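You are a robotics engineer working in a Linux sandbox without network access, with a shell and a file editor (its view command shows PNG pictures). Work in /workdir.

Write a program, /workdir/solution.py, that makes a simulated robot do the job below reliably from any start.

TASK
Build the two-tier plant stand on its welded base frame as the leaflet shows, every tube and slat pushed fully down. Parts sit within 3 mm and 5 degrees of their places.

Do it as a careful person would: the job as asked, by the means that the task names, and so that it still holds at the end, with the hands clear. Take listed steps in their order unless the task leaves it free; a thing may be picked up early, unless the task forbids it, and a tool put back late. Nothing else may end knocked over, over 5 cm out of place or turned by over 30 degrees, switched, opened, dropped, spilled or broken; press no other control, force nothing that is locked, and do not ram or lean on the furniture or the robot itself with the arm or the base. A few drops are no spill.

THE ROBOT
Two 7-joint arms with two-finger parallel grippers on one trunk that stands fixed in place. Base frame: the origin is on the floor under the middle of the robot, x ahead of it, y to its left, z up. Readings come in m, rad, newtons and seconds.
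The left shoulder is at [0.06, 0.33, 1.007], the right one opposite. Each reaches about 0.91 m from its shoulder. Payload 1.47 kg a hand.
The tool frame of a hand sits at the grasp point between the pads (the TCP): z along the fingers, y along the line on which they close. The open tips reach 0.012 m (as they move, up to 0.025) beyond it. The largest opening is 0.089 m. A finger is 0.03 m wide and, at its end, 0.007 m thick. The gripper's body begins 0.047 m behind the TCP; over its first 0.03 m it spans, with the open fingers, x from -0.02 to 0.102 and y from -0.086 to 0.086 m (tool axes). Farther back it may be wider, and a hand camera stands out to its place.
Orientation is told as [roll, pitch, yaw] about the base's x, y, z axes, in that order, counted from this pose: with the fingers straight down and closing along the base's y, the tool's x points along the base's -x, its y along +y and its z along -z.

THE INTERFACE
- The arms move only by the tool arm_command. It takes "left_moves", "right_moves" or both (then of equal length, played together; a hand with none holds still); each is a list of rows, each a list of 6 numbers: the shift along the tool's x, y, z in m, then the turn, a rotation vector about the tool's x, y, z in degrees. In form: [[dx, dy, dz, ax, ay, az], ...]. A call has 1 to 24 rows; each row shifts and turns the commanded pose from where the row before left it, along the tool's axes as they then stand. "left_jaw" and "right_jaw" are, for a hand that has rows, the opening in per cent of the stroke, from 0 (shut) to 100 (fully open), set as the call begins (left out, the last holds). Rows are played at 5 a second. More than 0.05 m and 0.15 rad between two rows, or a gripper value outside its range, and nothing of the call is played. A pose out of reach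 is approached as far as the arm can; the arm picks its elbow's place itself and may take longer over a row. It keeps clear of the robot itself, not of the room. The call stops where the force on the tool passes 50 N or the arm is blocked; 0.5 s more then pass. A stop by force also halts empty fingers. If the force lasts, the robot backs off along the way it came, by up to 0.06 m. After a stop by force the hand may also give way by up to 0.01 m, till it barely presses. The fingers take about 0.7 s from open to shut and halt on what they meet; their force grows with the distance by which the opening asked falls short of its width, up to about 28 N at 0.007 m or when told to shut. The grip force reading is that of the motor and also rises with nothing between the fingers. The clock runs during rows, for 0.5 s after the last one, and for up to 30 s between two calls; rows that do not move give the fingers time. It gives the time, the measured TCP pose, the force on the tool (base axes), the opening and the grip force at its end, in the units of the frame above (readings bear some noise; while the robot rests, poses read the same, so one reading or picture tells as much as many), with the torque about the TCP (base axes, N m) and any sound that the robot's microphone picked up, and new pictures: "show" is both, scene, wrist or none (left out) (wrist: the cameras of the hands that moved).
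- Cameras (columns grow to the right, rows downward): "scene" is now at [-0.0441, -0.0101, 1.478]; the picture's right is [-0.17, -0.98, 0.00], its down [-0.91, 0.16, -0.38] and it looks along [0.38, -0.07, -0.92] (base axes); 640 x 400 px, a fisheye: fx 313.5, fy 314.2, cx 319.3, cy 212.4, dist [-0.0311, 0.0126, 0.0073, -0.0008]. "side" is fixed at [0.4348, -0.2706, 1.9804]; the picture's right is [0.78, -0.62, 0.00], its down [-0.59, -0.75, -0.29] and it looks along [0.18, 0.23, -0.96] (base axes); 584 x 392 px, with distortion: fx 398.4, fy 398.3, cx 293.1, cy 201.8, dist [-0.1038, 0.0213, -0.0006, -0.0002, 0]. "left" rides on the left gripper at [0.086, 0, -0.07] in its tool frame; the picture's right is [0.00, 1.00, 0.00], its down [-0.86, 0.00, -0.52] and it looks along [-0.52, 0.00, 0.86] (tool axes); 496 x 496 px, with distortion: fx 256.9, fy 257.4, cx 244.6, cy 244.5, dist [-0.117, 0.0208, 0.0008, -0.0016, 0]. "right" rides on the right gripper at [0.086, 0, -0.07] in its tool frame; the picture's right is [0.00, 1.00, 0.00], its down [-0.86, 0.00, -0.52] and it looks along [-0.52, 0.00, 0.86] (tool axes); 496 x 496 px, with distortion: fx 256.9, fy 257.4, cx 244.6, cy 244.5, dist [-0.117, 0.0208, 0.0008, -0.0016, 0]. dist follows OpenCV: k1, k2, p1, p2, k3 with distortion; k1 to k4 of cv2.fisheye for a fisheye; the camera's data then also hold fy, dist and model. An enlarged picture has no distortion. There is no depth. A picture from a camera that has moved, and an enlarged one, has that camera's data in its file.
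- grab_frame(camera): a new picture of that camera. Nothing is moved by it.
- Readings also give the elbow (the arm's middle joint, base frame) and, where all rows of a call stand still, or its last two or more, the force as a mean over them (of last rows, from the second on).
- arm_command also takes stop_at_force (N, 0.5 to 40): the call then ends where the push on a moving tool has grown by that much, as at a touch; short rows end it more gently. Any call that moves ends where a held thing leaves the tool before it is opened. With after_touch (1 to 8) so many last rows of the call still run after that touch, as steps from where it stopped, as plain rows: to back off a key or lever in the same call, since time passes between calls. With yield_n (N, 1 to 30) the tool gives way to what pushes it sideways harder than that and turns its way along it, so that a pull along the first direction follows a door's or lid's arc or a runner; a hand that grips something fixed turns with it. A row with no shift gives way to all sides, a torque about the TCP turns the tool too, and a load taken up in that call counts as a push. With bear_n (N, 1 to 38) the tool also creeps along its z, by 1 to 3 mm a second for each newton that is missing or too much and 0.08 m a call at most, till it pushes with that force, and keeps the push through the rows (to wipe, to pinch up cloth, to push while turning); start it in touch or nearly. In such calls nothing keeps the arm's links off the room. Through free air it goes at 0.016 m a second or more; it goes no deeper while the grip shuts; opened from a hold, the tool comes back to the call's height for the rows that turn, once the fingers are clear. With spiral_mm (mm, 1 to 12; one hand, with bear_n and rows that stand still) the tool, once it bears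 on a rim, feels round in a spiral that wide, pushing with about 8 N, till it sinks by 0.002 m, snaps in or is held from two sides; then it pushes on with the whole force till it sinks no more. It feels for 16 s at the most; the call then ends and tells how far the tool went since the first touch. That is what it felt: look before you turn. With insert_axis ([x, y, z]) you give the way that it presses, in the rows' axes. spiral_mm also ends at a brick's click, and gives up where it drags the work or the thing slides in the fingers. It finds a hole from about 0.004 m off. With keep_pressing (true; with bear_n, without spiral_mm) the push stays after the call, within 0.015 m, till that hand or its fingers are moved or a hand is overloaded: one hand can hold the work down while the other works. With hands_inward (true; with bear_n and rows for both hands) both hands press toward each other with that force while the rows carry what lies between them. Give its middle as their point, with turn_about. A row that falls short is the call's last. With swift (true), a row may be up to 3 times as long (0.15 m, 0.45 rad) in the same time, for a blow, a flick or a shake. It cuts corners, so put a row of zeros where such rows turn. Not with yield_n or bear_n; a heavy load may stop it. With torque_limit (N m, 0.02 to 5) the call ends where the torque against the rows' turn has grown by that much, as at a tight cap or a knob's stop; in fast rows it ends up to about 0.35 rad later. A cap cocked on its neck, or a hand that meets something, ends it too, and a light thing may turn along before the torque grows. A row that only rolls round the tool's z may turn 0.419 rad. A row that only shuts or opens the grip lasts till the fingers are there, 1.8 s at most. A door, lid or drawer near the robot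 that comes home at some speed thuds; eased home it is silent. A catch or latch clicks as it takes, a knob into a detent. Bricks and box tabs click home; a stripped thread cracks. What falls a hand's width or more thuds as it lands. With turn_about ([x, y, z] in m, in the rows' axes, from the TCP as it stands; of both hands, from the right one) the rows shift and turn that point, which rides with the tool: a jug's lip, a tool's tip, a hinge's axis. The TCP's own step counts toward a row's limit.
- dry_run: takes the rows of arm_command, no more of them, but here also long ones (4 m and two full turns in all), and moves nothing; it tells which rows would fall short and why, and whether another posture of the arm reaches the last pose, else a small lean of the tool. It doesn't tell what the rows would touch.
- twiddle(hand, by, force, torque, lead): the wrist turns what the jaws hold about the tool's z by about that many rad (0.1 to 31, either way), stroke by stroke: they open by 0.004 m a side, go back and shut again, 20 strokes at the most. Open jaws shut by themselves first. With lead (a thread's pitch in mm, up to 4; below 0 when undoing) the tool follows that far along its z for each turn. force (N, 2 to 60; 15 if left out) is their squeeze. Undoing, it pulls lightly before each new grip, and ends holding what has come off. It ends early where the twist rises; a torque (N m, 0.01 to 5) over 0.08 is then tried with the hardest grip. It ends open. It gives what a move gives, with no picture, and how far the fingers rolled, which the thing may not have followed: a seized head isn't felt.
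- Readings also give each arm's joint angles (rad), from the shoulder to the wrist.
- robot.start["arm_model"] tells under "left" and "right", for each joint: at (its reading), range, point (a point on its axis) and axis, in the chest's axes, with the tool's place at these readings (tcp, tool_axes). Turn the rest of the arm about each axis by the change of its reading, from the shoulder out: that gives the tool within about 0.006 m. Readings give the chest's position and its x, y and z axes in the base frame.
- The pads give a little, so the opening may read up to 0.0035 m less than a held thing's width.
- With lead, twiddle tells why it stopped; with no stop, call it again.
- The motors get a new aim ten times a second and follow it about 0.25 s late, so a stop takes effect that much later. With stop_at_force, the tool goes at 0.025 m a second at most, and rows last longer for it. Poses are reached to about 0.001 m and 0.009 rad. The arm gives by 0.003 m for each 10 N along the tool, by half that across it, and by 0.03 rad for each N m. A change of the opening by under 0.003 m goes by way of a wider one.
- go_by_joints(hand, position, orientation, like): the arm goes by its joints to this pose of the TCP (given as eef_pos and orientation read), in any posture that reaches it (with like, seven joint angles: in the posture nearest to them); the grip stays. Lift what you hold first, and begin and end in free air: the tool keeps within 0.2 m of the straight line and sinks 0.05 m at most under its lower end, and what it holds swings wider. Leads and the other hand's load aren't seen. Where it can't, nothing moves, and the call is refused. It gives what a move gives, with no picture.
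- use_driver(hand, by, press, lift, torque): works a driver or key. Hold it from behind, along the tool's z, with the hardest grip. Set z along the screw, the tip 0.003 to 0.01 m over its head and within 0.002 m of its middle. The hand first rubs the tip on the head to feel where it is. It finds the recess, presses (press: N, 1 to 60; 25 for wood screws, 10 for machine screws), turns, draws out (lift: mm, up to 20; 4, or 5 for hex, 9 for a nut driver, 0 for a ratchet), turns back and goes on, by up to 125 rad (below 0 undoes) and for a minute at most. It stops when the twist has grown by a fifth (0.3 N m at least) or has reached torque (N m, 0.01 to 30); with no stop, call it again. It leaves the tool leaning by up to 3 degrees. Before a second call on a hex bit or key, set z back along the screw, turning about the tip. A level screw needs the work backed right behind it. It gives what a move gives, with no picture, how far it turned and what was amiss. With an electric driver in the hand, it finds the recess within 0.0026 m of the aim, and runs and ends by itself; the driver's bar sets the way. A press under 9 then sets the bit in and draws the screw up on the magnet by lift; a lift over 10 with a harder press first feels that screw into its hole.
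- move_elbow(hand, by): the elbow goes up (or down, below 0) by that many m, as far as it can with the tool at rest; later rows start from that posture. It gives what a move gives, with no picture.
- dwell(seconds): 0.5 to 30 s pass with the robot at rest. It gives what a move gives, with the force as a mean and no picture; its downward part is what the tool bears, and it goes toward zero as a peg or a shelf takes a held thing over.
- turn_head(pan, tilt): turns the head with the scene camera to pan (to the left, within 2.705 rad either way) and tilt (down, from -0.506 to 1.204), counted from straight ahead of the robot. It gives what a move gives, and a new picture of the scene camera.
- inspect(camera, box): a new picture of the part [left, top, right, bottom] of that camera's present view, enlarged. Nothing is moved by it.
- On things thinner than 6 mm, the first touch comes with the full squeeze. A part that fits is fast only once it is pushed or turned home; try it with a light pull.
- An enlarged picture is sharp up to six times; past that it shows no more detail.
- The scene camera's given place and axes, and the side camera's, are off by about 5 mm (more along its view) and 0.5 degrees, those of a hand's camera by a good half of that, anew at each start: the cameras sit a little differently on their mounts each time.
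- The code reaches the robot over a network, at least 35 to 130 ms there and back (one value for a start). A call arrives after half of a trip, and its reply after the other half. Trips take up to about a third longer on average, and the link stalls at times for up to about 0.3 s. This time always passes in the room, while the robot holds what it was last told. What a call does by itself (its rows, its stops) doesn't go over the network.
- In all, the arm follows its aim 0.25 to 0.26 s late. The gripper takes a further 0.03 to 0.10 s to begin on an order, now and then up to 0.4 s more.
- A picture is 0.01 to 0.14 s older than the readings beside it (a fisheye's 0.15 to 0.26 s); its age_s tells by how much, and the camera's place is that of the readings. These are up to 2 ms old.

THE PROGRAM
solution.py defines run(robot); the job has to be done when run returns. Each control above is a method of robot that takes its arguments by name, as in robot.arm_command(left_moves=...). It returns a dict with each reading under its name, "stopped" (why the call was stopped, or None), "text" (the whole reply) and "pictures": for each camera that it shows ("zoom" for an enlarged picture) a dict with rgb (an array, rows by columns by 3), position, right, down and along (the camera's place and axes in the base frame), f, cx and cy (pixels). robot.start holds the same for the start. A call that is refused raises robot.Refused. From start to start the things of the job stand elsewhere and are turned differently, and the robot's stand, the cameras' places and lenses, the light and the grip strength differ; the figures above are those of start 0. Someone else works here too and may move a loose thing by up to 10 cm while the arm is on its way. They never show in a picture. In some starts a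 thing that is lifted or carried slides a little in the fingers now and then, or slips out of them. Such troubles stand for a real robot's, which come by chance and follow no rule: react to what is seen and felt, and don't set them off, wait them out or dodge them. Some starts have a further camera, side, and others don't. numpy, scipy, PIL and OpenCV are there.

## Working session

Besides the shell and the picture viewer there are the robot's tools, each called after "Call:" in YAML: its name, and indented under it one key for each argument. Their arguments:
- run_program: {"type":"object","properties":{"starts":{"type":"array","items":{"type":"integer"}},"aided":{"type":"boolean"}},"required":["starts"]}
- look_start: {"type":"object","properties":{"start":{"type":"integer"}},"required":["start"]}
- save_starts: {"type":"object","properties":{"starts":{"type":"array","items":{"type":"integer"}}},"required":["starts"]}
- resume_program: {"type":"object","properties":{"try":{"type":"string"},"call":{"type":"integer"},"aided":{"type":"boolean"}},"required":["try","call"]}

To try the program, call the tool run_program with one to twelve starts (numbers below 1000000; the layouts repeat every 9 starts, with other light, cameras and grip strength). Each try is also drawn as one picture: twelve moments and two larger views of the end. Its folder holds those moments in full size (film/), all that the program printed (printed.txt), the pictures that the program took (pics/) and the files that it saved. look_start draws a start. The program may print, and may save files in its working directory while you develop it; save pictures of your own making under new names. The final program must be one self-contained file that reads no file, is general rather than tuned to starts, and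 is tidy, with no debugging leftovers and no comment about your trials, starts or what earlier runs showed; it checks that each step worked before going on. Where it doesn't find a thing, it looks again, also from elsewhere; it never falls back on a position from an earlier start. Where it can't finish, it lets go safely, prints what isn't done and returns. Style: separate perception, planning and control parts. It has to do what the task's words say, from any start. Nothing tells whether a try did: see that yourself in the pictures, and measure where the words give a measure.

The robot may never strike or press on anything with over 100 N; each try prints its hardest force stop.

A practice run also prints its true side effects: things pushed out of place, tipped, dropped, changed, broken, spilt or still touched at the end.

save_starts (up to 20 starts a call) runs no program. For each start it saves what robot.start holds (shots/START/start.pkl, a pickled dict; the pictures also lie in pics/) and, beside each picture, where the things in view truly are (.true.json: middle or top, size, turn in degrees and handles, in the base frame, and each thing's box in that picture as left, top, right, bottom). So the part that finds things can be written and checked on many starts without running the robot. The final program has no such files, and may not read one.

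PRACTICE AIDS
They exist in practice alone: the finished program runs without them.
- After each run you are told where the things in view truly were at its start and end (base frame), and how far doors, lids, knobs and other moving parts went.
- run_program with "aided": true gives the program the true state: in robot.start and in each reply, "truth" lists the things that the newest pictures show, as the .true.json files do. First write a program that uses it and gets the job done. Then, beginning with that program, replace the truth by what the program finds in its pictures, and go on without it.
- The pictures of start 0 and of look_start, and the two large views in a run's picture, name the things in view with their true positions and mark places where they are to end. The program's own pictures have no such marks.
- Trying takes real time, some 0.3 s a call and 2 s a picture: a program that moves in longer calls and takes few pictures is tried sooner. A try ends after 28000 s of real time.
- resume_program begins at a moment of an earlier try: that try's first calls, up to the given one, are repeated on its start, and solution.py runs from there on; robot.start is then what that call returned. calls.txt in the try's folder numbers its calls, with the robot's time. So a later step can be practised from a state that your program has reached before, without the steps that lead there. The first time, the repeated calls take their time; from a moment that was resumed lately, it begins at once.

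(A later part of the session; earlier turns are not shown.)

```bash
cd /workdir && cat src/a_models.py src/b_perception.py
```

```text
"""Builds the two-tier plant stand: lower slats, uprights, top rails, top slats.

The file has five parts: models of the things, perception (finding and fitting those models in the pictures of the
hand cameras), planning (grasps, reach and clearance), control (moving one arm) and the job that ties them together.
Poses are 4 x 4 matrices in the robot's base frame; lengths are in metres.
"""
from collections import namedtuple
from functools import cache
from itertools import product

import cv2
import numpy as np
from scipy.ndimage import gaussian_filter1d, map_coordinates, maximum_filter1d
from scipy.optimize import least_squares
from scipy.spatial.transform import Rotation

# ======================================================================================================================
# Geometry
# ======================================================================================================================

X, Y, Z = np.eye(3)
DEGREE = np.pi / 180


def shift(x=0.0, y=0.0, z=0.0):
    pose = np.eye(4)
    pose[:3, 3] = x, y, z
    return pose


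def motion(twist):
    """The pose given by a shift (first three numbers) and a rotation vector (last three)."""
    pose = shift(*twist[:3])
    pose[:3, :3] = cv2.Rodrigues(np.array(twist[3:], float))[0]
    return pose


def twist_of(pose):
    return np.r_[pose[:3, 3], Rotation.from_matrix(pose[:3, :3]).as_rotvec()]


def turn(axis, degrees):
    return motion(np.r_[0, 0, 0, axis * degrees * DEGREE])


def inverse(pose):
    return np.linalg.inv(pose)


def apply(pose, points):
    return points @ pose[:3, :3].T + pose[:3, 3]


def unit(vectors):
    return vectors / np.maximum(np.linalg.norm(vectors, axis=-1, keepdims=True), 1e-12)


def gap(a, b):
    """Distance and angle between two poses."""
    twist = twist_of(inverse(a) @ b)
    return np.linalg.norm(twist[:3]), np.linalg.norm(twist[3:])


def between(a, b, share):
    return a @ motion(share * twist_of(inverse(a) @ b))


def hand_pose(position, heading, lean):
    """A tool pose whose fingers lean from straight down toward the heading, with the camera on that side."""
    return shift(*position) @ turn(Z, heading) @ turn(Y, -lean) @ turn(X, 180)


# ======================================================================================================================
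# Models
# ======================================================================================================================

PAINT, WOOD, STEEL, TABLE, HAND, NOTHING = range(6)


def box(centre, size, material, bevel=0.0):
    return np.r_[centre, np.array(size) / 2, material, bevel]


class Shape:
    """A rigid thing made of boxes. A part's x runs along its length, from the middle of its first box."""

    def __init__(self, name, boxes, symmetries=(np.eye(4),), holes=()):
        self.name = name
        self.boxes = np.array(boxes)
        self.symmetries = list(symmetries)
        self.holes = holes
        self.half = self.boxes[0, 3:6]
        self.material = int(self.boxes[0, 6])
        self.radius = np.linalg.norm(np.abs(self.boxes[:, :3]) + self.boxes[:, 3:6], axis=1).max()


class Body:
    """A shape at a pose."""

    def __init__(self, shape, pose):
        self.shape, self.pose = shape, pose

    @property
    def position(self):
        return self.pose[:3, 3]


def distances(points, bodies):
    """How far each point is from the nearest of the bodies; below zero inside one."""
    least = np.full(len(points), np.inf)
    for body in bodies:
        local = body.pose[:3, :3].T @ (points - body.position).T
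        for solid in body.shape.boxes:
            beyond = np.abs(local - solid[:3, None]) - solid[3:6, None]
            least = np.minimum(least, np.linalg.norm(np.maximum(beyond, 0), axis=0) + np.minimum(beyond.max(0), 0))
    return least


def surface_points(shape, spacing):
    """Points all over the faces of a shape's boxes; on big boxes they lie farther apart."""
    points = []
    for solid in shape.boxes:
        counts = np.clip(np.ceil(2 * solid[3:6] / max(spacing, solid[3:6].min() * 0.6)), 1, 16).astype(int) + 1
        lattice = np.array(list(product(*(np.linspace(-1, 1, count) for count in counts))))
        points.append(solid[:3] + lattice[np.abs(lattice).max(1) == 1] * solid[3:6])
    return np.vstack(points)


def lowered(body, height):
    """The body's pose when it is moved up or down until its lowest point is at that height."""
    boxes = body.shape.boxes
    lowest = (apply(body.pose, boxes[:, :3])[:, 2] - boxes[:, 3:6] @ np.abs(body.pose[2, :3])).min()
    return shift(z=height - lowest) @ body.pose


class Slot:
    """A part's place on the frame, and how deep it goes onto its pins or plugs there."""

    def __init__(self, name, shape, pose, depth):
        self.name, self.shape, self.pose, self.depth = name, shape, pose, depth


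SIDES = (1, -1)
HALF_TURNS = [np.eye(4), turn(Z, 180)]
QUARTER_TURNS = [flip @ turn(X, roll) for flip in HALF_TURNS for roll in (0, 180, 90, 270)]
CORNER_X, CORNER_Y, BAR, BEVEL, WALL = 0.08, 0.1, 0.02, 0.0015, 0.0015
PIN, PLUG, HOLE_RADIUS = (0.008, 0.008, 0.012), (0.016, 0.016, 0.024), 0.0048
LOWER_PINS, UPPER_PINS = (0.046, 0.0, -0.046), (0.069, 0.023, -0.023, -0.069)
LOWER_DECK, UPPER_DECK = 0.024, 0.164

SLAT = Shape("slat", [box((0, 0, 0), (0.226, 0.03, 0.015), WOOD)],
             [flip @ turn(X, roll) for flip in HALF_TURNS for roll in (0, 180)], holes=(CORNER_Y, -CORNER_Y))
TUBE = Shape("upright", [box((0, 0, 0), (0.12, BAR, BAR), PAINT)], QUARTER_TURNS)
HOLLOW_TUBE = Shape("upright", [box(axis * side * (BAR - WALL) / 2, 2 * TUBE.half - axis * (BAR - WALL), PAINT)
                                for axis, side in product((Y, Z), SIDES)])
RAIL = Shape("top rail", [box((0, 0, 0), (0.18, BAR, BAR), PAINT, BEVEL)]
             + [box((side * CORNER_X, 0, -0.022), PLUG, STEEL) for side in SIDES]
             + [box((x, 0, 0.016), PIN, STEEL) for x in UPPER_PINS], HALF_TURNS)
FRAME = Shape("base frame", [box((0, side * CORNER_Y, 0.014), (0.18, BAR, BAR), PAINT, BEVEL) for side in SIDES]
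              + [box((side * CORNER_X, 0, 0.014), (BAR, 0.18, BAR), PAINT, BEVEL) for side in SIDES]
              + [box((a * CORNER_X, b * CORNER_Y, 0.036), PLUG, STEEL) for a, b in product(SIDES, SIDES)]
              + [box((x, side * CORNER_Y, 0.03), PIN, STEEL) for x, side in product(LOWER_PINS, SIDES)], HALF_TURNS)
HOLDER = Shape("parts holder", [box((0, 0, 0.004), (0.28, 0.116, 0.008), WOOD)]
               + [box((x, side * 0.032, 0.015), (0.014, 0.014, 0.014), WOOD)
                  for x, side in product((-0.121, -0.069), SIDES)]
               + [box((0.047 + a * CORNER_X, b * 0.032 + c * 0.012, 0.015), (0.024, 0.006, 0.014), WOOD)
                  for a, b, c in product(SIDES, SIDES, SIDES)], HALF_TURNS)

# Where the holder keeps the uprights and rails.
POCKETS = ([(TUBE, shift(x, side * 0.032, 0.068) @ turn(Y, -90)) for x, side in product((-0.121, -0.069), SIDES)]
           + [(RAIL, shift(0.047, side * 0.032, 0.042)) for side in SIDES])

# The leaflet's steps in their order.
STEPS = [[Slot(f"lower slat {i + 1}", SLAT, shift(x, 0, LOWER_DECK + SLAT.half[2]) @ turn(Z, 90), PIN[2])
          for i, x in enumerate(LOWER_PINS)],
         [Slot(f"upright {i + 1}", TUBE, shift(a * CORNER_X, b * CORNER_Y, LOWER_DECK + 0.06) @ turn(Y, -90), PLUG[2])
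          for i, (a, b) in enumerate(product(SIDES, SIDES))],
         [Slot(f"top rail {i + 1}", RAIL, shift(0, side * CORNER_Y, UPPER_DECK - BAR / 2), PLUG[2])
          for i, side in enumerate(SIDES)],
         [Slot(f"top slat {i + 1}", SLAT, shift(x, 0, UPPER_DECK + SLAT.half[2]) @ turn(Z, 90), PIN[2])
          for i, x in enumerate(UPPER_PINS)]]
SLOTS = [slot for step in STEPS for slot in step]

HANDS = ("left", "right")
STROKE, FINGER_REACH, FINGER_HALF_WIDTH = 0.089, 0.025, 0.015


def gripper_shape(opening, camera=True):
    """The gripper in its tool frame: fingers, links, housing and, if asked for, wrist and camera."""
    spans = [(-0.022, 0.03, -0.057, 0.057, -0.15, -0.045)]
    for side in SIDES:
        for half_width, thickness, back, front in ((FINGER_HALF_WIDTH, 0.007, -0.025, FINGER_REACH),
                                                   (0.01, 0.013, -0.025, 0.011),
                                                   (0.013, 0.021, -0.036, -0.014), (0.013, 0.034, -0.045, -0.027),
                                                   (0.009, 0.049, -0.075, -0.036)):
            inner, outer = sorted((side * opening / 2, side * (opening / 2 + thickness)))
            spans.append((-half_width, half_width, inner, outer, back, front))
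    if camera:
        spans += [(0.03, 0.102, -0.023, 0.023, -0.11, -0.047), (-0.05, 0.05, -0.05, 0.05, -0.29, -0.11)]
    spans = np.array(spans)
    return Shape("gripper", [box((low + high) / 2, high - low, HAND) for low, high in zip(spans[:, ::2], spans[:, 1::2])])


# The part of the room that the program works in: about the height at which it looks for the table top, and how far
# to the sides and ahead the arms go.
WORK_HEIGHT, WORK_FRONT, WORK_BACK, WORK_SIDE = 0.74, 0.46, 1.0, 0.6


class Scene:
    """What is known of the things on the table."""

    def __init__(self):
        self.height, self.front = WORK_HEIGHT, WORK_FRONT
        self.frame = self.holder = None
        self.seated = []
        self.loose = []

    def table(self):
        size = (1.0, 2 * WORK_SIDE, 0.04)
        return Body(Shape("table", [box((0, 0, 0), size, TABLE)]), shift(self.front + 0.5, 0, self.height - 0.02))

    def stand(self, slots=None):
        """The frame with the parts that sit on it, as one body."""
        boxes = [FRAME.boxes]
        for slot in self.seated if slots is None else slots:
            own = slot.shape.boxes
            boxes.append(np.c_[apply(slot.pose, own[:, :3]), own[:, 3:6] @ np.abs(slot.pose[:3, :3].T), own[:, 6:]])
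        return Body(Shape("stand", np.vstack(boxes)), self.frame.pose)

    def others(self, *left_out):
        """Table, holder and loose parts."""
        return [body for body in [self.table(), self.holder] + self.loose if body and body not in left_out]

    def bodies(self, *left_out):
        return self.others(*left_out) + ([self.stand()] if self.frame else [])

    def open_slots(self):
        """The places still to be filled in the first unfinished step."""
        unfilled = ([slot for slot in step if slot not in self.seated] for step in STEPS)
        return next((slots for slots in unfilled if slots), [])

    def missing(self, shape):
        """How many parts of a shape are neither on the stand nor known to lie about."""
        return (sum(slot.shape is shape for slot in SLOTS if slot not in self.seated)
                - sum(part.shape is shape for part in self.loose))


# ======================================================================================================================
# Perception
# ======================================================================================================================

Fit = namedtuple("Fit", "pose quality missed covariance")

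# How far a pose may be off before a fit: shifts, then turns.
RESTING = np.array([0.002, 0.002, 0.0005, 0.2 * DEGREE, 0.2 * DEGREE, 1 * DEGREE])
NUDGED = np.array([0.006, 0.006, 0.001, 0.3 * DEGREE, 0.3 * DEGREE, 2.5 * DEGREE])
ADRIFT = np.array([0.005, 0.004, 0.005, 8 * DEGREE, 3 * DEGREE, 2 * DEGREE])
ON_PINS = np.array([0.001, 0.001, 0.003, 1.5 * DEGREE, 1.5 * DEGREE, 0.7 * DEGREE])
IN_HAND = np.array([0.003, 0.0005, 0.003, 0.3 * DEGREE, 2.5 * DEGREE, 0.3 * DEGREE])
UNCALIBRATED = np.array([0.005, 0.005, 0.005, 1.5 * DEGREE, 1.5 * DEGREE, 1.5 * DEGREE])
GOOD_FIT = 0.55
GLARE = 0.15  # pixels by which the light side of an edge spills over the dark one


def cast(eye, rays, bodies):
    """For each ray from the eye: the multiple of it at which it first meets a body, and that body's material."""
    depth, material = np.full(len(rays), np.inf), np.full(len(rays), NOTHING)
    lengths = np.linalg.norm(rays, axis=1)
    for body in bodies:
        toward = body.position - eye
        ahead = np.flatnonzero(toward @ toward - (rays @ toward / lengths) ** 2 < body.shape.radius ** 2)
        if not len(ahead):
            continue
        origin = apply(inverse(body.pose), eye)
        local = body.pose[:3, :3].T @ rays[ahead].T
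        slope = 1 / np.where(np.abs(local) < 1e-9, 1e-9, local)
        steepness = np.abs(slope)
        for solid in body.shape.boxes:
            middle, half = (solid[:3] - origin)[:, None] * slope, solid[3:6, None] * steepness
            enter, leave = (middle - half).max(0), (middle + half).min(0)
            hit = (enter < leave) & (enter > 0) & (enter < depth[ahead])
            depth[ahead[hit]], material[ahead[hit]] = enter[hit], solid[6]
    return depth, material


class View:
    """A picture of a hand camera, with the camera's pose and the gripper that hides a part of it."""

    def __init__(self, hand, picture, tool, opening, mount):
        self.hand, self.tool = hand, tool
        self.stated = shift(*picture["position"])
        axes = np.c_[picture["right"], picture["down"], picture["along"]]
        self.stated[:3, :3] = Rotation.from_matrix(axes).as_matrix()
        self.remount(mount)
        self.lens = np.array([[picture["f"], 0, picture["cx"]], [0, picture["fy"], picture["cy"]], [0, 0, 1]])
        self.distortion = np.array(picture["dist"], float)
        self.gripper = Body(gripper_shape(opening, camera=False), tool)
        self.gripper.shape.boxes[:, 3:6] += 0.001
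        rgb = picture["rgb"].astype(np.float32)
        self.size = rgb.shape[0]
        upper = rgb[:self.size * 3 // 5].reshape(-1, 3)
        upper = upper[upper[:, 2] >= np.median(upper[:, 2])] + 1
        rgb /= np.median(upper / upper[:, 1:2], axis=0)
        self.red, self.warmth = rgb[..., 0].copy(), rgb[..., 0] - rgb[..., 2]

    def remount(self, mount):
        """Corrects the stated camera pose by the error of its mount."""
        self.pose = self.stated @ motion(mount)
        self.eye = self.pose[:3, 3]

    def project(self, points):
        local = (points - self.eye) @ self.pose[:3, :3]
        depth = np.maximum(local[..., 2], 1e-3)
        x, y = local[..., 0] / depth, local[..., 1] / depth
        k1, k2, p1, p2, k3 = self.distortion
        r2 = x * x + y * y
        gain = 1 + r2 * (k1 + r2 * (k2 + r2 * k3))
        x, y = x * gain + 2 * p1 * x * y + p2 * (r2 + 2 * x * x), y * gain + p1 * (r2 + 2 * y * y) + 2 * p2 * x * y
        return np.stack([self.lens[0, 0] * x + self.lens[0, 2], self.lens[1, 1] * y + self.lens[1, 2]], -1)

    def rays(self, pixels):
        flat = cv2.undistortPointsIter(pixels.reshape(-1, 1, 2).astype(float), self.lens, self.distortion, None, None,
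                                       (cv2.TERM_CRITERIA_COUNT, 15, 0)).reshape(-1, 2)
        return unit(np.c_[flat, np.ones(len(flat))]) @ self.pose[:3, :3].T

    def contains(self, pixels, margin=4):
        return ((pixels > margin) & (pixels < self.size - 1 - margin)).all(-1)
< truncated lines 328-484 >
...2, 6))), scene.frame.pose @ motion(np.r_[numbers[12:15], 0, 0, numbers[15]])

    def misfit(numbers):
        mounts, frame = unpack(numbers)
        parts = [mount / ([0.003] * 3 + [0.005] * 3) for mount in mounts.values()]
        for (view, found), weight in zip(fits, weights):
            seen = view.stated @ motion(mounts[view.hand]) @ inverse(view.pose) @ found.pose
            parts.append(weight @ np.r_[seen[:3, 3] - frame[:3, 3], twist_of(seen @ inverse(frame))[3:]])
        return np.concatenate(parts)

    return unpack(least_squares(misfit, np.zeros(16), x_scale=0.001, loss="soft_l1", f_scale=2).x)


# ----------------------------------------------------------------------------------------------------------- searching

class Hull:
    """The space over the table that looks like a material in every view, though no known body explains it."""

    CELL = 0.004

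    def __init__(self, material, views, scene, known):
        self.corner = np.array([WORK_FRONT, -WORK_SIDE, scene.height - 0.02])
        size = np.ceil(np.array([WORK_BACK - WORK_FRONT, 2 * WORK_SIDE, 0.23]) / self.CELL).astype(int)
        self.cells = np.zeros(size, np.float32)
        maps = [self.votes(material, view, known) for view in views]
        plane = np.indices(size[:2]).reshape(2, -1).T
        for level in range(1, size[2] - 1):
            points = self.corner + np.c_[plane, np.full(len(plane), level)] * self.CELL
            least, voters = np.ones(len(points)), np.zeros(len(points))
            for view, (vote, depth) in zip(views, maps):
                alive = np.flatnonzero(least > 0)
                pixels = view.project(points[alive])
                shown = view.contains(pixels)
                alive, (column, row) = alive[shown], np.rint(pixels[shown] / 2).astype(int).T
                counts = (vote[row, column] >= 0) & (np.linalg.norm(points[alive] - view.eye, axis=1) < depth[row, column])
                alive = alive[counts]
                least[alive] = np.minimum(least[alive], vote[row, column][counts])
                voters[alive] += 1
            self.cells[1:-1, 1:-1, level] = (least * np.minimum(voters / 2, 1)).reshape(size[:2])[1:-1, 1:-1]

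    @staticmethod
    def votes(material, view, known):
        """At half size: each pixel's vote for the material (below zero for none), and how far its ray is free."""
        side = view.size // 2
        pixels = np.indices((side, side)).reshape(2, -1).T[:, ::-1] * 2.0
        depth, seen = (a.reshape(side, side) for a in cast(view.eye, view.rays(pixels), known + [view.gripper]))
        rival = PAINT if material == WOOD else WOOD
        vote, like_rival = view.likeness(material)[::2, ::2], view.likeness(rival)[::2, ::2]
        explained = np.isin(seen, (material, HAND, NOTHING) if material == PAINT else (material, HAND))
        explained = cv2.dilate(explained.astype(np.uint8), np.ones((3, 3), np.uint8)) > 0
        vote[(explained & (vote > 0.3)) | ((like_rival > 0.5) & (seen != rival))] = -1
        return vote, depth + np.where(seen == TABLE, 0.03, 0.004)

    def at(self, points):
        index = np.clip(np.rint((points - self.corner) / self.CELL).astype(int), 0, np.array(self.cells.shape) - 1)
        return self.cells[index[..., 0], index[..., 1], index[..., 2]]

    def filled(self):
        return self.corner + np.argwhere(self.cells > 0.4) * self.CELL

    def clear_around(self, body):
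        index = np.argwhere(self.cells > 0)
        near = index[distances(self.corner + index * self.CELL, [body]) < 0.008]
        self.cells[tuple(near.T)] = 0


def footprint(shape):
    """Points well inside and just outside the outline of a shape, at the height of its first box."""
    random = np.random.default_rng(0)
    reach = (np.abs(shape.boxes[:, :2]) + shape.boxes[:, 3:5]).max(0) + 0.015
    points = np.c_[random.uniform(-reach, reach, (1500, 2)), np.full(1500, shape.boxes[0, 2])]
    columns = shape.boxes[shape.boxes[:, 6] == shape.material] * [1, 1, 1, 1, 1, 99, 1, 1]
    depth = distances(points, [Body(Shape(shape.name, columns), np.eye(4))])
    return points[(depth < -0.004) & (depth > -0.016)][:40], points[(depth > 0.005) & (depth < 0.012)][:40]


def best_match(shape, hull, heights=None):
    """The pose at which the shape fills the hull best, and its score: lying level between two heights of its first
    box, or else at any height and slope."""
    random = np.random.default_rng(0)
    inside, outside = footprint(shape)

    def scores(turned, places):
        return (hull.at(places[:, None] + inside @ turned.T).mean(1) - hull.at(places[:, None] + outside @ turned.T).mean(1))

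    seeds = hull.filled()
    level = heights is not None
    if level:
        seeds = seeds[(seeds[:, 2] >= heights[0]) & (seeds[:, 2] <= heights[1])]
    if not len(seeds):
        return None, 0.0
    seeds = random.permutation(seeds)[:1200]
    anchor = shape.boxes[0, :3]
    slopes = [0] if level else [0, *range(8, 40, 10), *range(-8, -40, -10), 50, -50, 65, -65, 78, -78, 90]
    best, best_score = None, -1.0
    for yaw, slope in product(range(0, 180, 5 if level else 8), slopes):
        turned = (turn(Z, yaw) @ turn(Y, slope))[:3, :3]
        found = scores(turned, seeds - turned @ anchor)
        if found.max() > best_score:
            best, best_score = (seeds[found.argmax()] - turned @ anchor, yaw, slope), found.max()
    for _ in range(60):
        place, yaw, slope = best
        yaw, slope = yaw + random.normal(0, 1.5), slope + (0 if level else random.normal(0, 2))
        turned = (turn(Z, yaw) @ turn(Y, slope))[:3, :3]
        places = place + random.normal(size=(40, 3)) * [0.008, 0.003, 0 if level else 0.003] @ turned.T
        found = scores(turned, places)
        if found.max() > best_score:
            best, best_score = (places[found.argmax()], yaw, slope), found.max()
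    return shift(*best[0]) @ turn(Z, best[1]) @ turn(Y, best[2]), best_score


def plug_contrast(rail, views, others):
    """How clearly the pictures show something at a rail's pins and plugs."""
    steel = Shape("plugs", rail.shape.boxes[rail.shape.boxes[:, 6] == STEEL])
    points = apply(rail.pose, surface_points(steel, 0.003))
    contrast = [0.0]
    for view in views:
        depth, material = cast(view.eye, points - view.eye, others + [rail, view.gripper])
        pixels = view.project(points)
        shown = view.contains(pixels) & (material == STEEL)
        slope = np.hypot(*np.gradient(cv2.GaussianBlur(view.red, (0, 0), 0.8)))
        contrast += list(read(slope, pixels[shown]))
    return np.mean(contrast)


def identify(shape, pose, level, views, scene):
    """Tries the ways in which a part may lie about a rough pose of its long axis; the best Fit."""
    others = scene.bodies()
    if level:
        rolls = {SLAT: (0, 90), TUBE: (0,), RAIL: (0, 90)}[shape]
        fits = [fit(Body(shape, lowered(Body(shape, pose @ turn(X, roll)), scene.height)), views, others, NUDGED)
                for roll in rolls]
    else:
        guesses = [pose @ turn(X, roll) for roll in range(0, 180 if shape is SLAT else 90, 30)]
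        fits = [fit(Body(shape, guess), views, others, ADRIFT, guess) for guess in guesses]
        fits = [fit(Body(shape, found.pose), views, others, ADRIFT / 2, found.pose) for found in fits]
    best = max(fits, key=lambda found: found.quality)
    if shape is RAIL:
        poses = [best.pose @ turn(X, roll) for roll in (0, 90, 180, 270)]
        poses = [pose for pose in poses if lowered(Body(RAIL, pose), scene.height)[2, 3] < pose[2, 3] + 0.005] or poses
        best = best._replace(pose=max(poses, key=lambda pose: plug_contrast(Body(RAIL, pose), views, others)))
    return best


def facing_away(pose):
    """Of the two poses that a half turn makes alike, the one whose x points away from the robot."""
    return pose if pose[0, 0] >= 0 else pose @ HALF_TURNS[1]


def levelled(pose, height):
    return shift(pose[0, 3], pose[1, 3], height) @ turn(Z, np.arctan2(pose[1, 0], pose[0, 0]) / DEGREE)


def first_sight(views, scene):
    """The frame's pose while the table's height and the camera mounts are known only roughly, or None."""
    pose, score = best_match(FRAME, Hull(PAINT, views, scene, scene.others()), scene.height + np.array([-0.01, 0.04]))
    if score < 0.5:
        return None
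    for spread in (UNCALIBRATED * [1, 1, 2.5, 0.2, 0.2, 2], UNCALIBRATED * [0.5, 0.5, 1, 0.2, 0.2, 0.5]):
        scene.height = min(scene.height, pose[2, 3])
        pose = fit(Body(FRAME, pose), views, scene.others(), spread).pose
    scene.height = pose[2, 3]
    return facing_away(levelled(pose, scene.height))


def table_front(views, scene):
    """Where the light table top ends toward the robot."""
    xs, ys = np.arange(WORK_FRONT - 0.04, WORK_FRONT + 0.16, 0.002), np.linspace(-0.45, 0.45, 19)
    points = np.array([(x, y, scene.height) for y in ys for x in xs])
    rises = []
    for view in views:
        pixels = view.project(points)
        free = view.contains(pixels) & np.isinf(cast(view.eye, points - view.eye, [view.gripper])[0])
        light, free = np.log(read(view.red, pixels) + 10).reshape(len(ys), -1), free.reshape(len(ys), -1)
        rises.append(np.where(free[:, 4:] & free[:, :-4], light[:, 4:] - light[:, :-4], 0))
    return xs[2 + np.mean(rises, axis=(0, 1)).argmax()]


def update_stand(views, scene, others, spread=RESTING):
    """Fits the stand where it was last seen; whether it is there."""
    found = fit(scene.stand(), views, others, spread)
    if found.quality > GOOD_FIT:
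        scene.frame.pose = levelled(found.pose, scene.height)
    return found.quality > GOOD_FIT


def search_stand(views, scene):
    hull = Hull(PAINT, views, scene, [scene.table()])
    pose, _ = best_match(FRAME, hull, scene.height + np.array([0.01, 0.02]))
    if pose is None:
        return False
    last = scene.frame.pose
    scene.frame.pose = levelled(min((pose @ half for half in HALF_TURNS), key=lambda p: gap(p, last)[1]), scene.height)
    if update_stand(views, scene, scene.others(), NUDGED):
        return True
    scene.frame.pose = last
    return False


def parts_in_pockets(holder, views, scene):
    """The uprights and rails that stand in the holder at this pose and aren't known yet."""
    expected = [Body(shape, holder.pose @ pocket) for shape, pocket in POCKETS if scene.missing(shape) > 0]
    expected = [part for part in expected if all(gap(part.pose, known.pose)[0] > 0.015 for known in scene.loose)]
    around = scene.bodies(scene.holder) + [holder]
    fits = [(part, fit(part, views, around + [other for other in expected if other is not part], RESTING))
            for part in expected]
    return [Body(part.shape, found.pose) for part, found in fits if found.quality > GOOD_FIT]


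def update_holder(views, scene):
    """Finds the holder, where it was or anywhere, and what it holds."""
    found = scene.holder and fit(scene.holder, views, scene.bodies(scene.holder), NUDGED)
    if found and found.missed < 0.4:
        holders = [Body(HOLDER, levelled(found.pose, scene.height))]
    else:
        last, scene.holder = scene.holder, None
        pose, score = best_match(HOLDER, Hull(WOOD, views, scene, scene.bodies()), scene.height + np.array([0.002, 0.01]))
        if score < 0.5:
            scene.holder = last
            return
        pose = fit(Body(HOLDER, levelled(pose, scene.height)), views, scene.bodies(), NUDGED).pose
        holders = [Body(HOLDER, levelled(pose, scene.height) @ half) for half in HALF_TURNS]
        holders.sort(key=lambda holder: gap(holder.pose, last.pose)[1] if last else 0)
    scene.holder, parts = max(((holder, parts_in_pockets(holder, views, scene)) for holder in holders),
                              key=lambda choice: len(choice[1]))
    scene.loose += parts


def search_parts(shape, views, scene):
    """Looks for the missing parts of a shape: first lying level on the table, then in any attitude."""
    for level in (True, False):
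        if scene.missing(shape) <= 0:
            return
        hull, failures = Hull(shape.material, views, scene, scene.bodies()), 0
        while scene.missing(shape) > 0 and failures < 3:
            pose, score = best_match(shape, hull, scene.height + np.array([0.005, 0.012]) if level else None)
            if score < 0.3:
                break
            found = identify(shape, pose, level, views, scene)
            hull.clear_around(Body(shape, pose))
            is_new = all(gap(found.pose, known.pose)[0] > 0.012 for known in scene.loose)
            if found.quality > GOOD_FIT + 0.05 and is_new:
                scene.loose.append(Body(shape, found.pose))
            else:
                failures += 1


def misplacement(slot, views, scene):
    """Fits a part at its place on the stand: the Fit, and how far the worse of its ends is from there."""
    place = Body(slot.shape, scene.frame.pose @ slot.pose)
    others = scene.others() + [scene.stand([other for other in scene.seated if other is not slot])]
    found = fit(place, views, others, ON_PINS)
    ends = np.array([X, -X]) * slot.shape.half[0]
    return found, np.linalg.norm(apply(found.pose, ends) - apply(place.pose, ends), axis=1).max()


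def take_stock(views, scene):
    """Brings the scene up to date from views of the whole table; whether the stand was found."""
    if not update_stand(views, scene, scene.others(), NUDGED) and not search_stand(views, scene):
        return False
    for part in list(scene.loose):
        found = fit(part, views, scene.bodies(part), RESTING)
        if found.quality > GOOD_FIT:
            part.pose = found.pose
        else:
            scene.loose.remove(part)
    for slot in reversed(SLOTS):
        if slot in scene.seated or slot in scene.open_slots():
            found, error = misplacement(slot, views, scene)
            if slot in scene.seated and (found.missed > 0.55 or (found.quality > GOOD_FIT and error > 0.005)):
                scene.seated.remove(slot)
            elif slot not in scene.seated and scene.missing(slot.shape) > 0 and found.quality > 0.7 and error < 0.003:
                scene.seated.append(slot)
    update_holder(views, scene)
    for shape in (RAIL, TUBE, SLAT):
        search_parts(shape, views, scene)
    return True


def fit_in_hand(shape, pose, view, scene):
    """Fits a held part, which may have slid or swung between the pads, and may have been gripped off its middle."""
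    body = Body(HOLLOW_TUBE if shape is TUBE else shape, pose)
    others = scene.bodies()
    best = fit(body, [view], others, IN_HAND, view.tool)
    if best.quality > 0.75:
        return best
    for slide, swing in product((0, -0.02, 0.02, -0.04, 0.04), (0, -12, 12)):
        body.pose = view.tool @ turn(Y, swing) @ inverse(view.tool) @ pose @ shift(slide)
        found = fit(body, [view], others, IN_HAND * [2, 1, 2, 1, 2, 1], view.tool)
        if found.quality > max(best.quality + 0.1, GOOD_FIT):
            best = found
    return best
```

```bash
cd /workdir && sed -n 75,245p src/b_perception.py
```

```text
        flat = cv2.undistortPointsIter(pixels.reshape(-1, 1, 2).astype(float), self.lens, self.distortion, None, None,
                                       (cv2.TERM_CRITERIA_COUNT, 15, 0)).reshape(-1, 2)
        return unit(np.c_[flat, np.ones(len(flat))]) @ self.pose[:3, :3].T

    def contains(self, pixels, margin=4):
        return ((pixels > margin) & (pixels < self.size - 1 - margin)).all(-1)

    def likeness(self, material):
        """How much each pixel looks like bare wood or like dark paint, from 0 to 1."""
        red, warmth = cv2.blur(self.red, (3, 3)), cv2.blur(self.warmth, (3, 3))
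        wood = np.clip((warmth / (red + 25) - 0.12) / 0.08, 0, 1)
        if material == WOOD:
            return wood
        around = cv2.morphologyEx(red, cv2.MORPH_CLOSE, np.ones((51, 51), np.uint8))
        return np.clip((0.78 - red / (around + 1)) / 0.2, 0, 1) * (1 - wood)


def read(image, pixels):
    return map_coordinates(image, [pixels[..., 1], pixels[..., 0]], order=1, mode="nearest")


# ---------------------------------------------------------------------------------------------------- fitting to edges

@cache
def edge_points(shape):
    """Points on the edges of a shape's long boxes, one a row: place, normals of the two faces, material, bevel, and
    whether the edge runs lengthwise."""
    rows = []
    for solid in shape.boxes[shape.boxes[:, 3:6].max(1) > 0.05]:
        centre, half = solid[:3], solid[3:6]
        for along, a, b in product(range(3), SIDES, SIDES):
            tangent, first, second = np.roll(np.eye(3), -along, axis=0) * [[1], [a], [b]]
            reach = half[along] - 0.002
            count = max(2, int(reach / (0.002 if reach > 0.02 else 0.0008)))
            corner = centre + (first + second) * half
            rows += [np.r_[corner + tangent * t, first, second, solid[6:], along == 0]
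                     for t in np.linspace(-reach, reach, count)]
    for x, side, angle in product(shape.holes, SIDES, np.arange(14) * np.pi / 7):
        out = np.array([np.cos(angle), np.sin(angle), 0])
        rows.append(np.r_[x * X + side * shape.half[2] * Z + HOLE_RADIUS * out, side * Z, -out, WOOD, 0, False])
    return np.array(rows)


def visible_edges(body, edges, view, others):
    """The edge points that should show in the view, with their tangents and outward directions.

    Paint is seen by its outline against something lighter and well behind it, since shadows blur an edge close to
    the table. Wood is seen by the rim of its upper face."""
    turned = body.pose[:3, :3].T
    points, first, second = apply(body.pose, edges[:, :3]), edges[:, 3:6] @ turned, edges[:, 6:9] @ turned
    wood = edges[:, 9] == WOOD
    swap = (second[:, 2] > first[:, 2])[:, None]
    upper, lower = np.where(swap, second, first), np.where(swap, first, second)
    sight = unit(view.eye - points)
    upper_seen, lower_seen = (upper * sight).sum(1), (lower * sight).sum(1)
    outline = upper_seen * lower_seen < 0
    keep = np.where(wood, (upper[:, 2] > 0.7) & (upper_seen > 0.2), outline) & view.contains(view.project(points))
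    points, upper, lower, sight, wood, outline = (a[keep] for a in (points, upper, lower, sight, wood, outline))
    tangent = np.cross(upper, lower)
    out = unit(np.cross(tangent, sight))
    out *= np.sign((out * np.where(outline[:, None], upper + lower, lower)).sum(1))[:, None]
    points = points + edges[keep, 10:11] * (out - upper - lower)
    rays = points - view.eye
    distance = np.linalg.norm(rays, axis=1)
    aside = out * distance[:, None] * 2.5 / view.lens[0, 0]
    bodies = others + [body, view.gripper]
    inner_depth, inner = cast(view.eye, rays - 0.6 * aside, bodies)
    outer_depth, outer = cast(view.eye, rays + aside, bodies)
    behind = (outer_depth - 1) * distance
    seen = (inner == edges[keep, 9]) & ((1 - inner_depth) * distance < np.where(wood, 0.005, 0.02)) & (outer != HAND)
    seen &= np.where(wood, (behind > -0.003) & ((outer != WOOD) | (behind < 0.01)),
                     np.isin(outer, (TABLE, WOOD)) & (behind > np.where(lower[:, 2] < -0.7, 0.04, 0.011)))
    return points[seen], tangent[seen], out[seen], wood[seen], edges[keep, 11][seen] > 0


def edge_profiles(body, edges, views, others, pivot, offsets):
    """For each visible edge point: the picture's contrast at the offsets across it, how many pixels it moves across
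    for each coordinate of a twist about the pivot, and whether it runs lengthwise."""
    contrasts, slopes, kinds = [np.zeros((0, len(offsets)))], [np.zeros((0, 6))], [np.zeros(0, bool)]
    for view in views:
        points, tangent, out, wood, lengthwise = visible_edges(body, edges, view, others)
        if not len(points):
            continue
        pixels = view.project(points)
        along = unit(view.project(points + 1e-4 * tangent) - pixels)
        across = along[:, ::-1] * [1, -1]
        across *= np.sign(((view.project(points + 1e-4 * out) - pixels) * across).sum(1))[:, None]
        pull = np.stack([((view.project(points + 1e-5 * axis) - pixels) * across).sum(1) / 1e-5
                         for axis in pivot[:3, :3].T], 1)
        slopes.append(np.c_[pull, np.cross(apply(inverse(pivot), points), pull)])
        line = pixels[:, None] + (offsets + np.where(wood, GLARE, -GLARE)[:, None])[..., None] * across[:, None]
        profile = np.mean([np.where(wood[:, None], -read(view.warmth, line + side * along[:, None]),
                                    read(view.red, line + side * along[:, None])) for side in (-1, 0, 1)], axis=0)
        contrasts.append(gaussian_filter1d(profile, 1.4, axis=1, order=1) * 2)
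        kinds.append(lengthwise)
    return np.vstack(contrasts), np.vstack(slopes), np.concatenate(kinds)


def best_twist(contrast, slopes, offsets, spread):
    """Tries twists within the spread, ever more finely, for the one that puts most edge points on an edge."""
    random = np.random.default_rng(0)
    strength = np.tanh(np.maximum(contrast, 0) / 10)
    rows, best = np.arange(len(slopes)), np.zeros(6)
    for scale, width in ((1.2, 9), (0.4, 5), (0.12, 3)):
        twists = best + random.normal(size=(1500, 6)) * spread * scale
        twists[0] = best
        columns = np.clip(np.rint((twists @ slopes.T - offsets[0]) * 2), 0, len(offsets) - 1).astype(int)
        scores = maximum_filter1d(strength, width, axis=1)[rows, columns].mean(1)
        best = twists[np.argmax(scores - 0.003 * ((twists / spread) ** 2).sum(1))]
    return best


def nearest_edges(contrast, offsets):
    """The offset of the strongest edge on each profile, and whether there is one."""
    rows, peak = np.arange(len(contrast)), contrast[:, 1:-1].argmax(1) + 1
    left, top, right = (contrast[rows, peak + step] for step in (-1, 0, 1))
    refinement = np.clip(0.5 * (left - right) / np.minimum(left - 2 * top + right, -1e-6), -1, 1)
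    return offsets[peak] + 0.5 * refinement, (top > 4) & (top >= left) & (top >= right)


def fit(body, views, others, spread, pivot=None):
    """Fits a body's pose to its edges in the views.

    The spread tells how far the pose may be off, along and about the axes of the pivot (the base's axes at the body
    unless given). The quality is the share of edge points found, on the lengthwise or the other edges, whichever is
    worse. Missed is the share of all that should show and don't. The covariance tells how well the views pin the
    pose down."""
    pivot = shift(*body.position) if pivot is None else pivot
    edges, local = edge_points(body.shape), inverse(pivot) @ body.pose
    twist = np.zeros(6)
    for reach in (45, 3, 2.5, 2.5):
        offsets = np.arange(-reach, reach + 0.1, 0.5)
        moved = pivot @ motion(twist)
        contrast, slopes, lengthwise = edge_profiles(Body(body.shape, moved @ local), edges, views, others, moved,
                                                     offsets)
        if len(slopes) < 8:
            return Fit(body.pose, 0.0, 0.0, np.diag(spread ** 2))
        if reach > 3:
            twist = best_twist(contrast, slopes, offsets, spread)
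            continue
        found, valid = nearest_edges(contrast, offsets)
        step = np.zeros(6)
        for tolerance in (1.5, 0.8, 0.5, 0.5):
            weights = valid / (1 + ((found - slopes @ step) / tolerance) ** 2) / 0.8 ** 2
            information = slopes.T @ (slopes * weights[:, None]) + np.diag(spread ** -2)
            step = np.linalg.solve(information, slopes.T @ (weights * found) - twist / spread ** 2)
        twist = twist + step
    matched = valid & (np.abs(found - slopes @ step) < 1.0)
    quality = min(matched[group].sum() / (group.sum() + 2) for group in (lengthwise, ~lengthwise))
    return Fit(pivot @ motion(twist) @ local, quality, (~matched).sum() / (len(matched) + 10), np.linalg.inv(information))


def calibrate(views, scene):
    """The errors of the two camera mounts and the frame's pose that make all views of the frame agree."""
    fits = [(view, fit(scene.frame, [view], scene.others(), UNCALIBRATED)) for view in views]
    fits = [(view, found) for view, found in fits if found.quality > GOOD_FIT]
    if any(sum(view.hand == hand for view, _ in fits) < 2 for hand in HANDS):
        return None
    arm_noise = np.diag([0.0004] * 3 + [0.002] * 3) ** 2
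    weights = [np.linalg.inv(np.linalg.cholesky(found.covariance + arm_noise)) for _, found in fits]

    def unpack(numbers):
        return dict(zip(HANDS, numbers[:12].reshape(2, 6))), scene.frame.pose @ motion(np.r_[numbers[12:15], 0, 0, numbers[15]])

    def misfit(numbers):
        mounts, frame = unpack(numbers)
        parts = [mount / ([0.003] * 3 + [0.005] * 3) for mount in mounts.values()]
        for (view, found), weight in zip(fits, weights):
            seen = view.stated @ motion(mounts[view.hand]) @ inverse(view.pose) @ found.pose
            parts.append(weight @ np.r_[seen[:3, 3] - frame[:3, 3], twist_of(seen @ inverse(frame))[3:]])
        return np.concatenate(parts)
```

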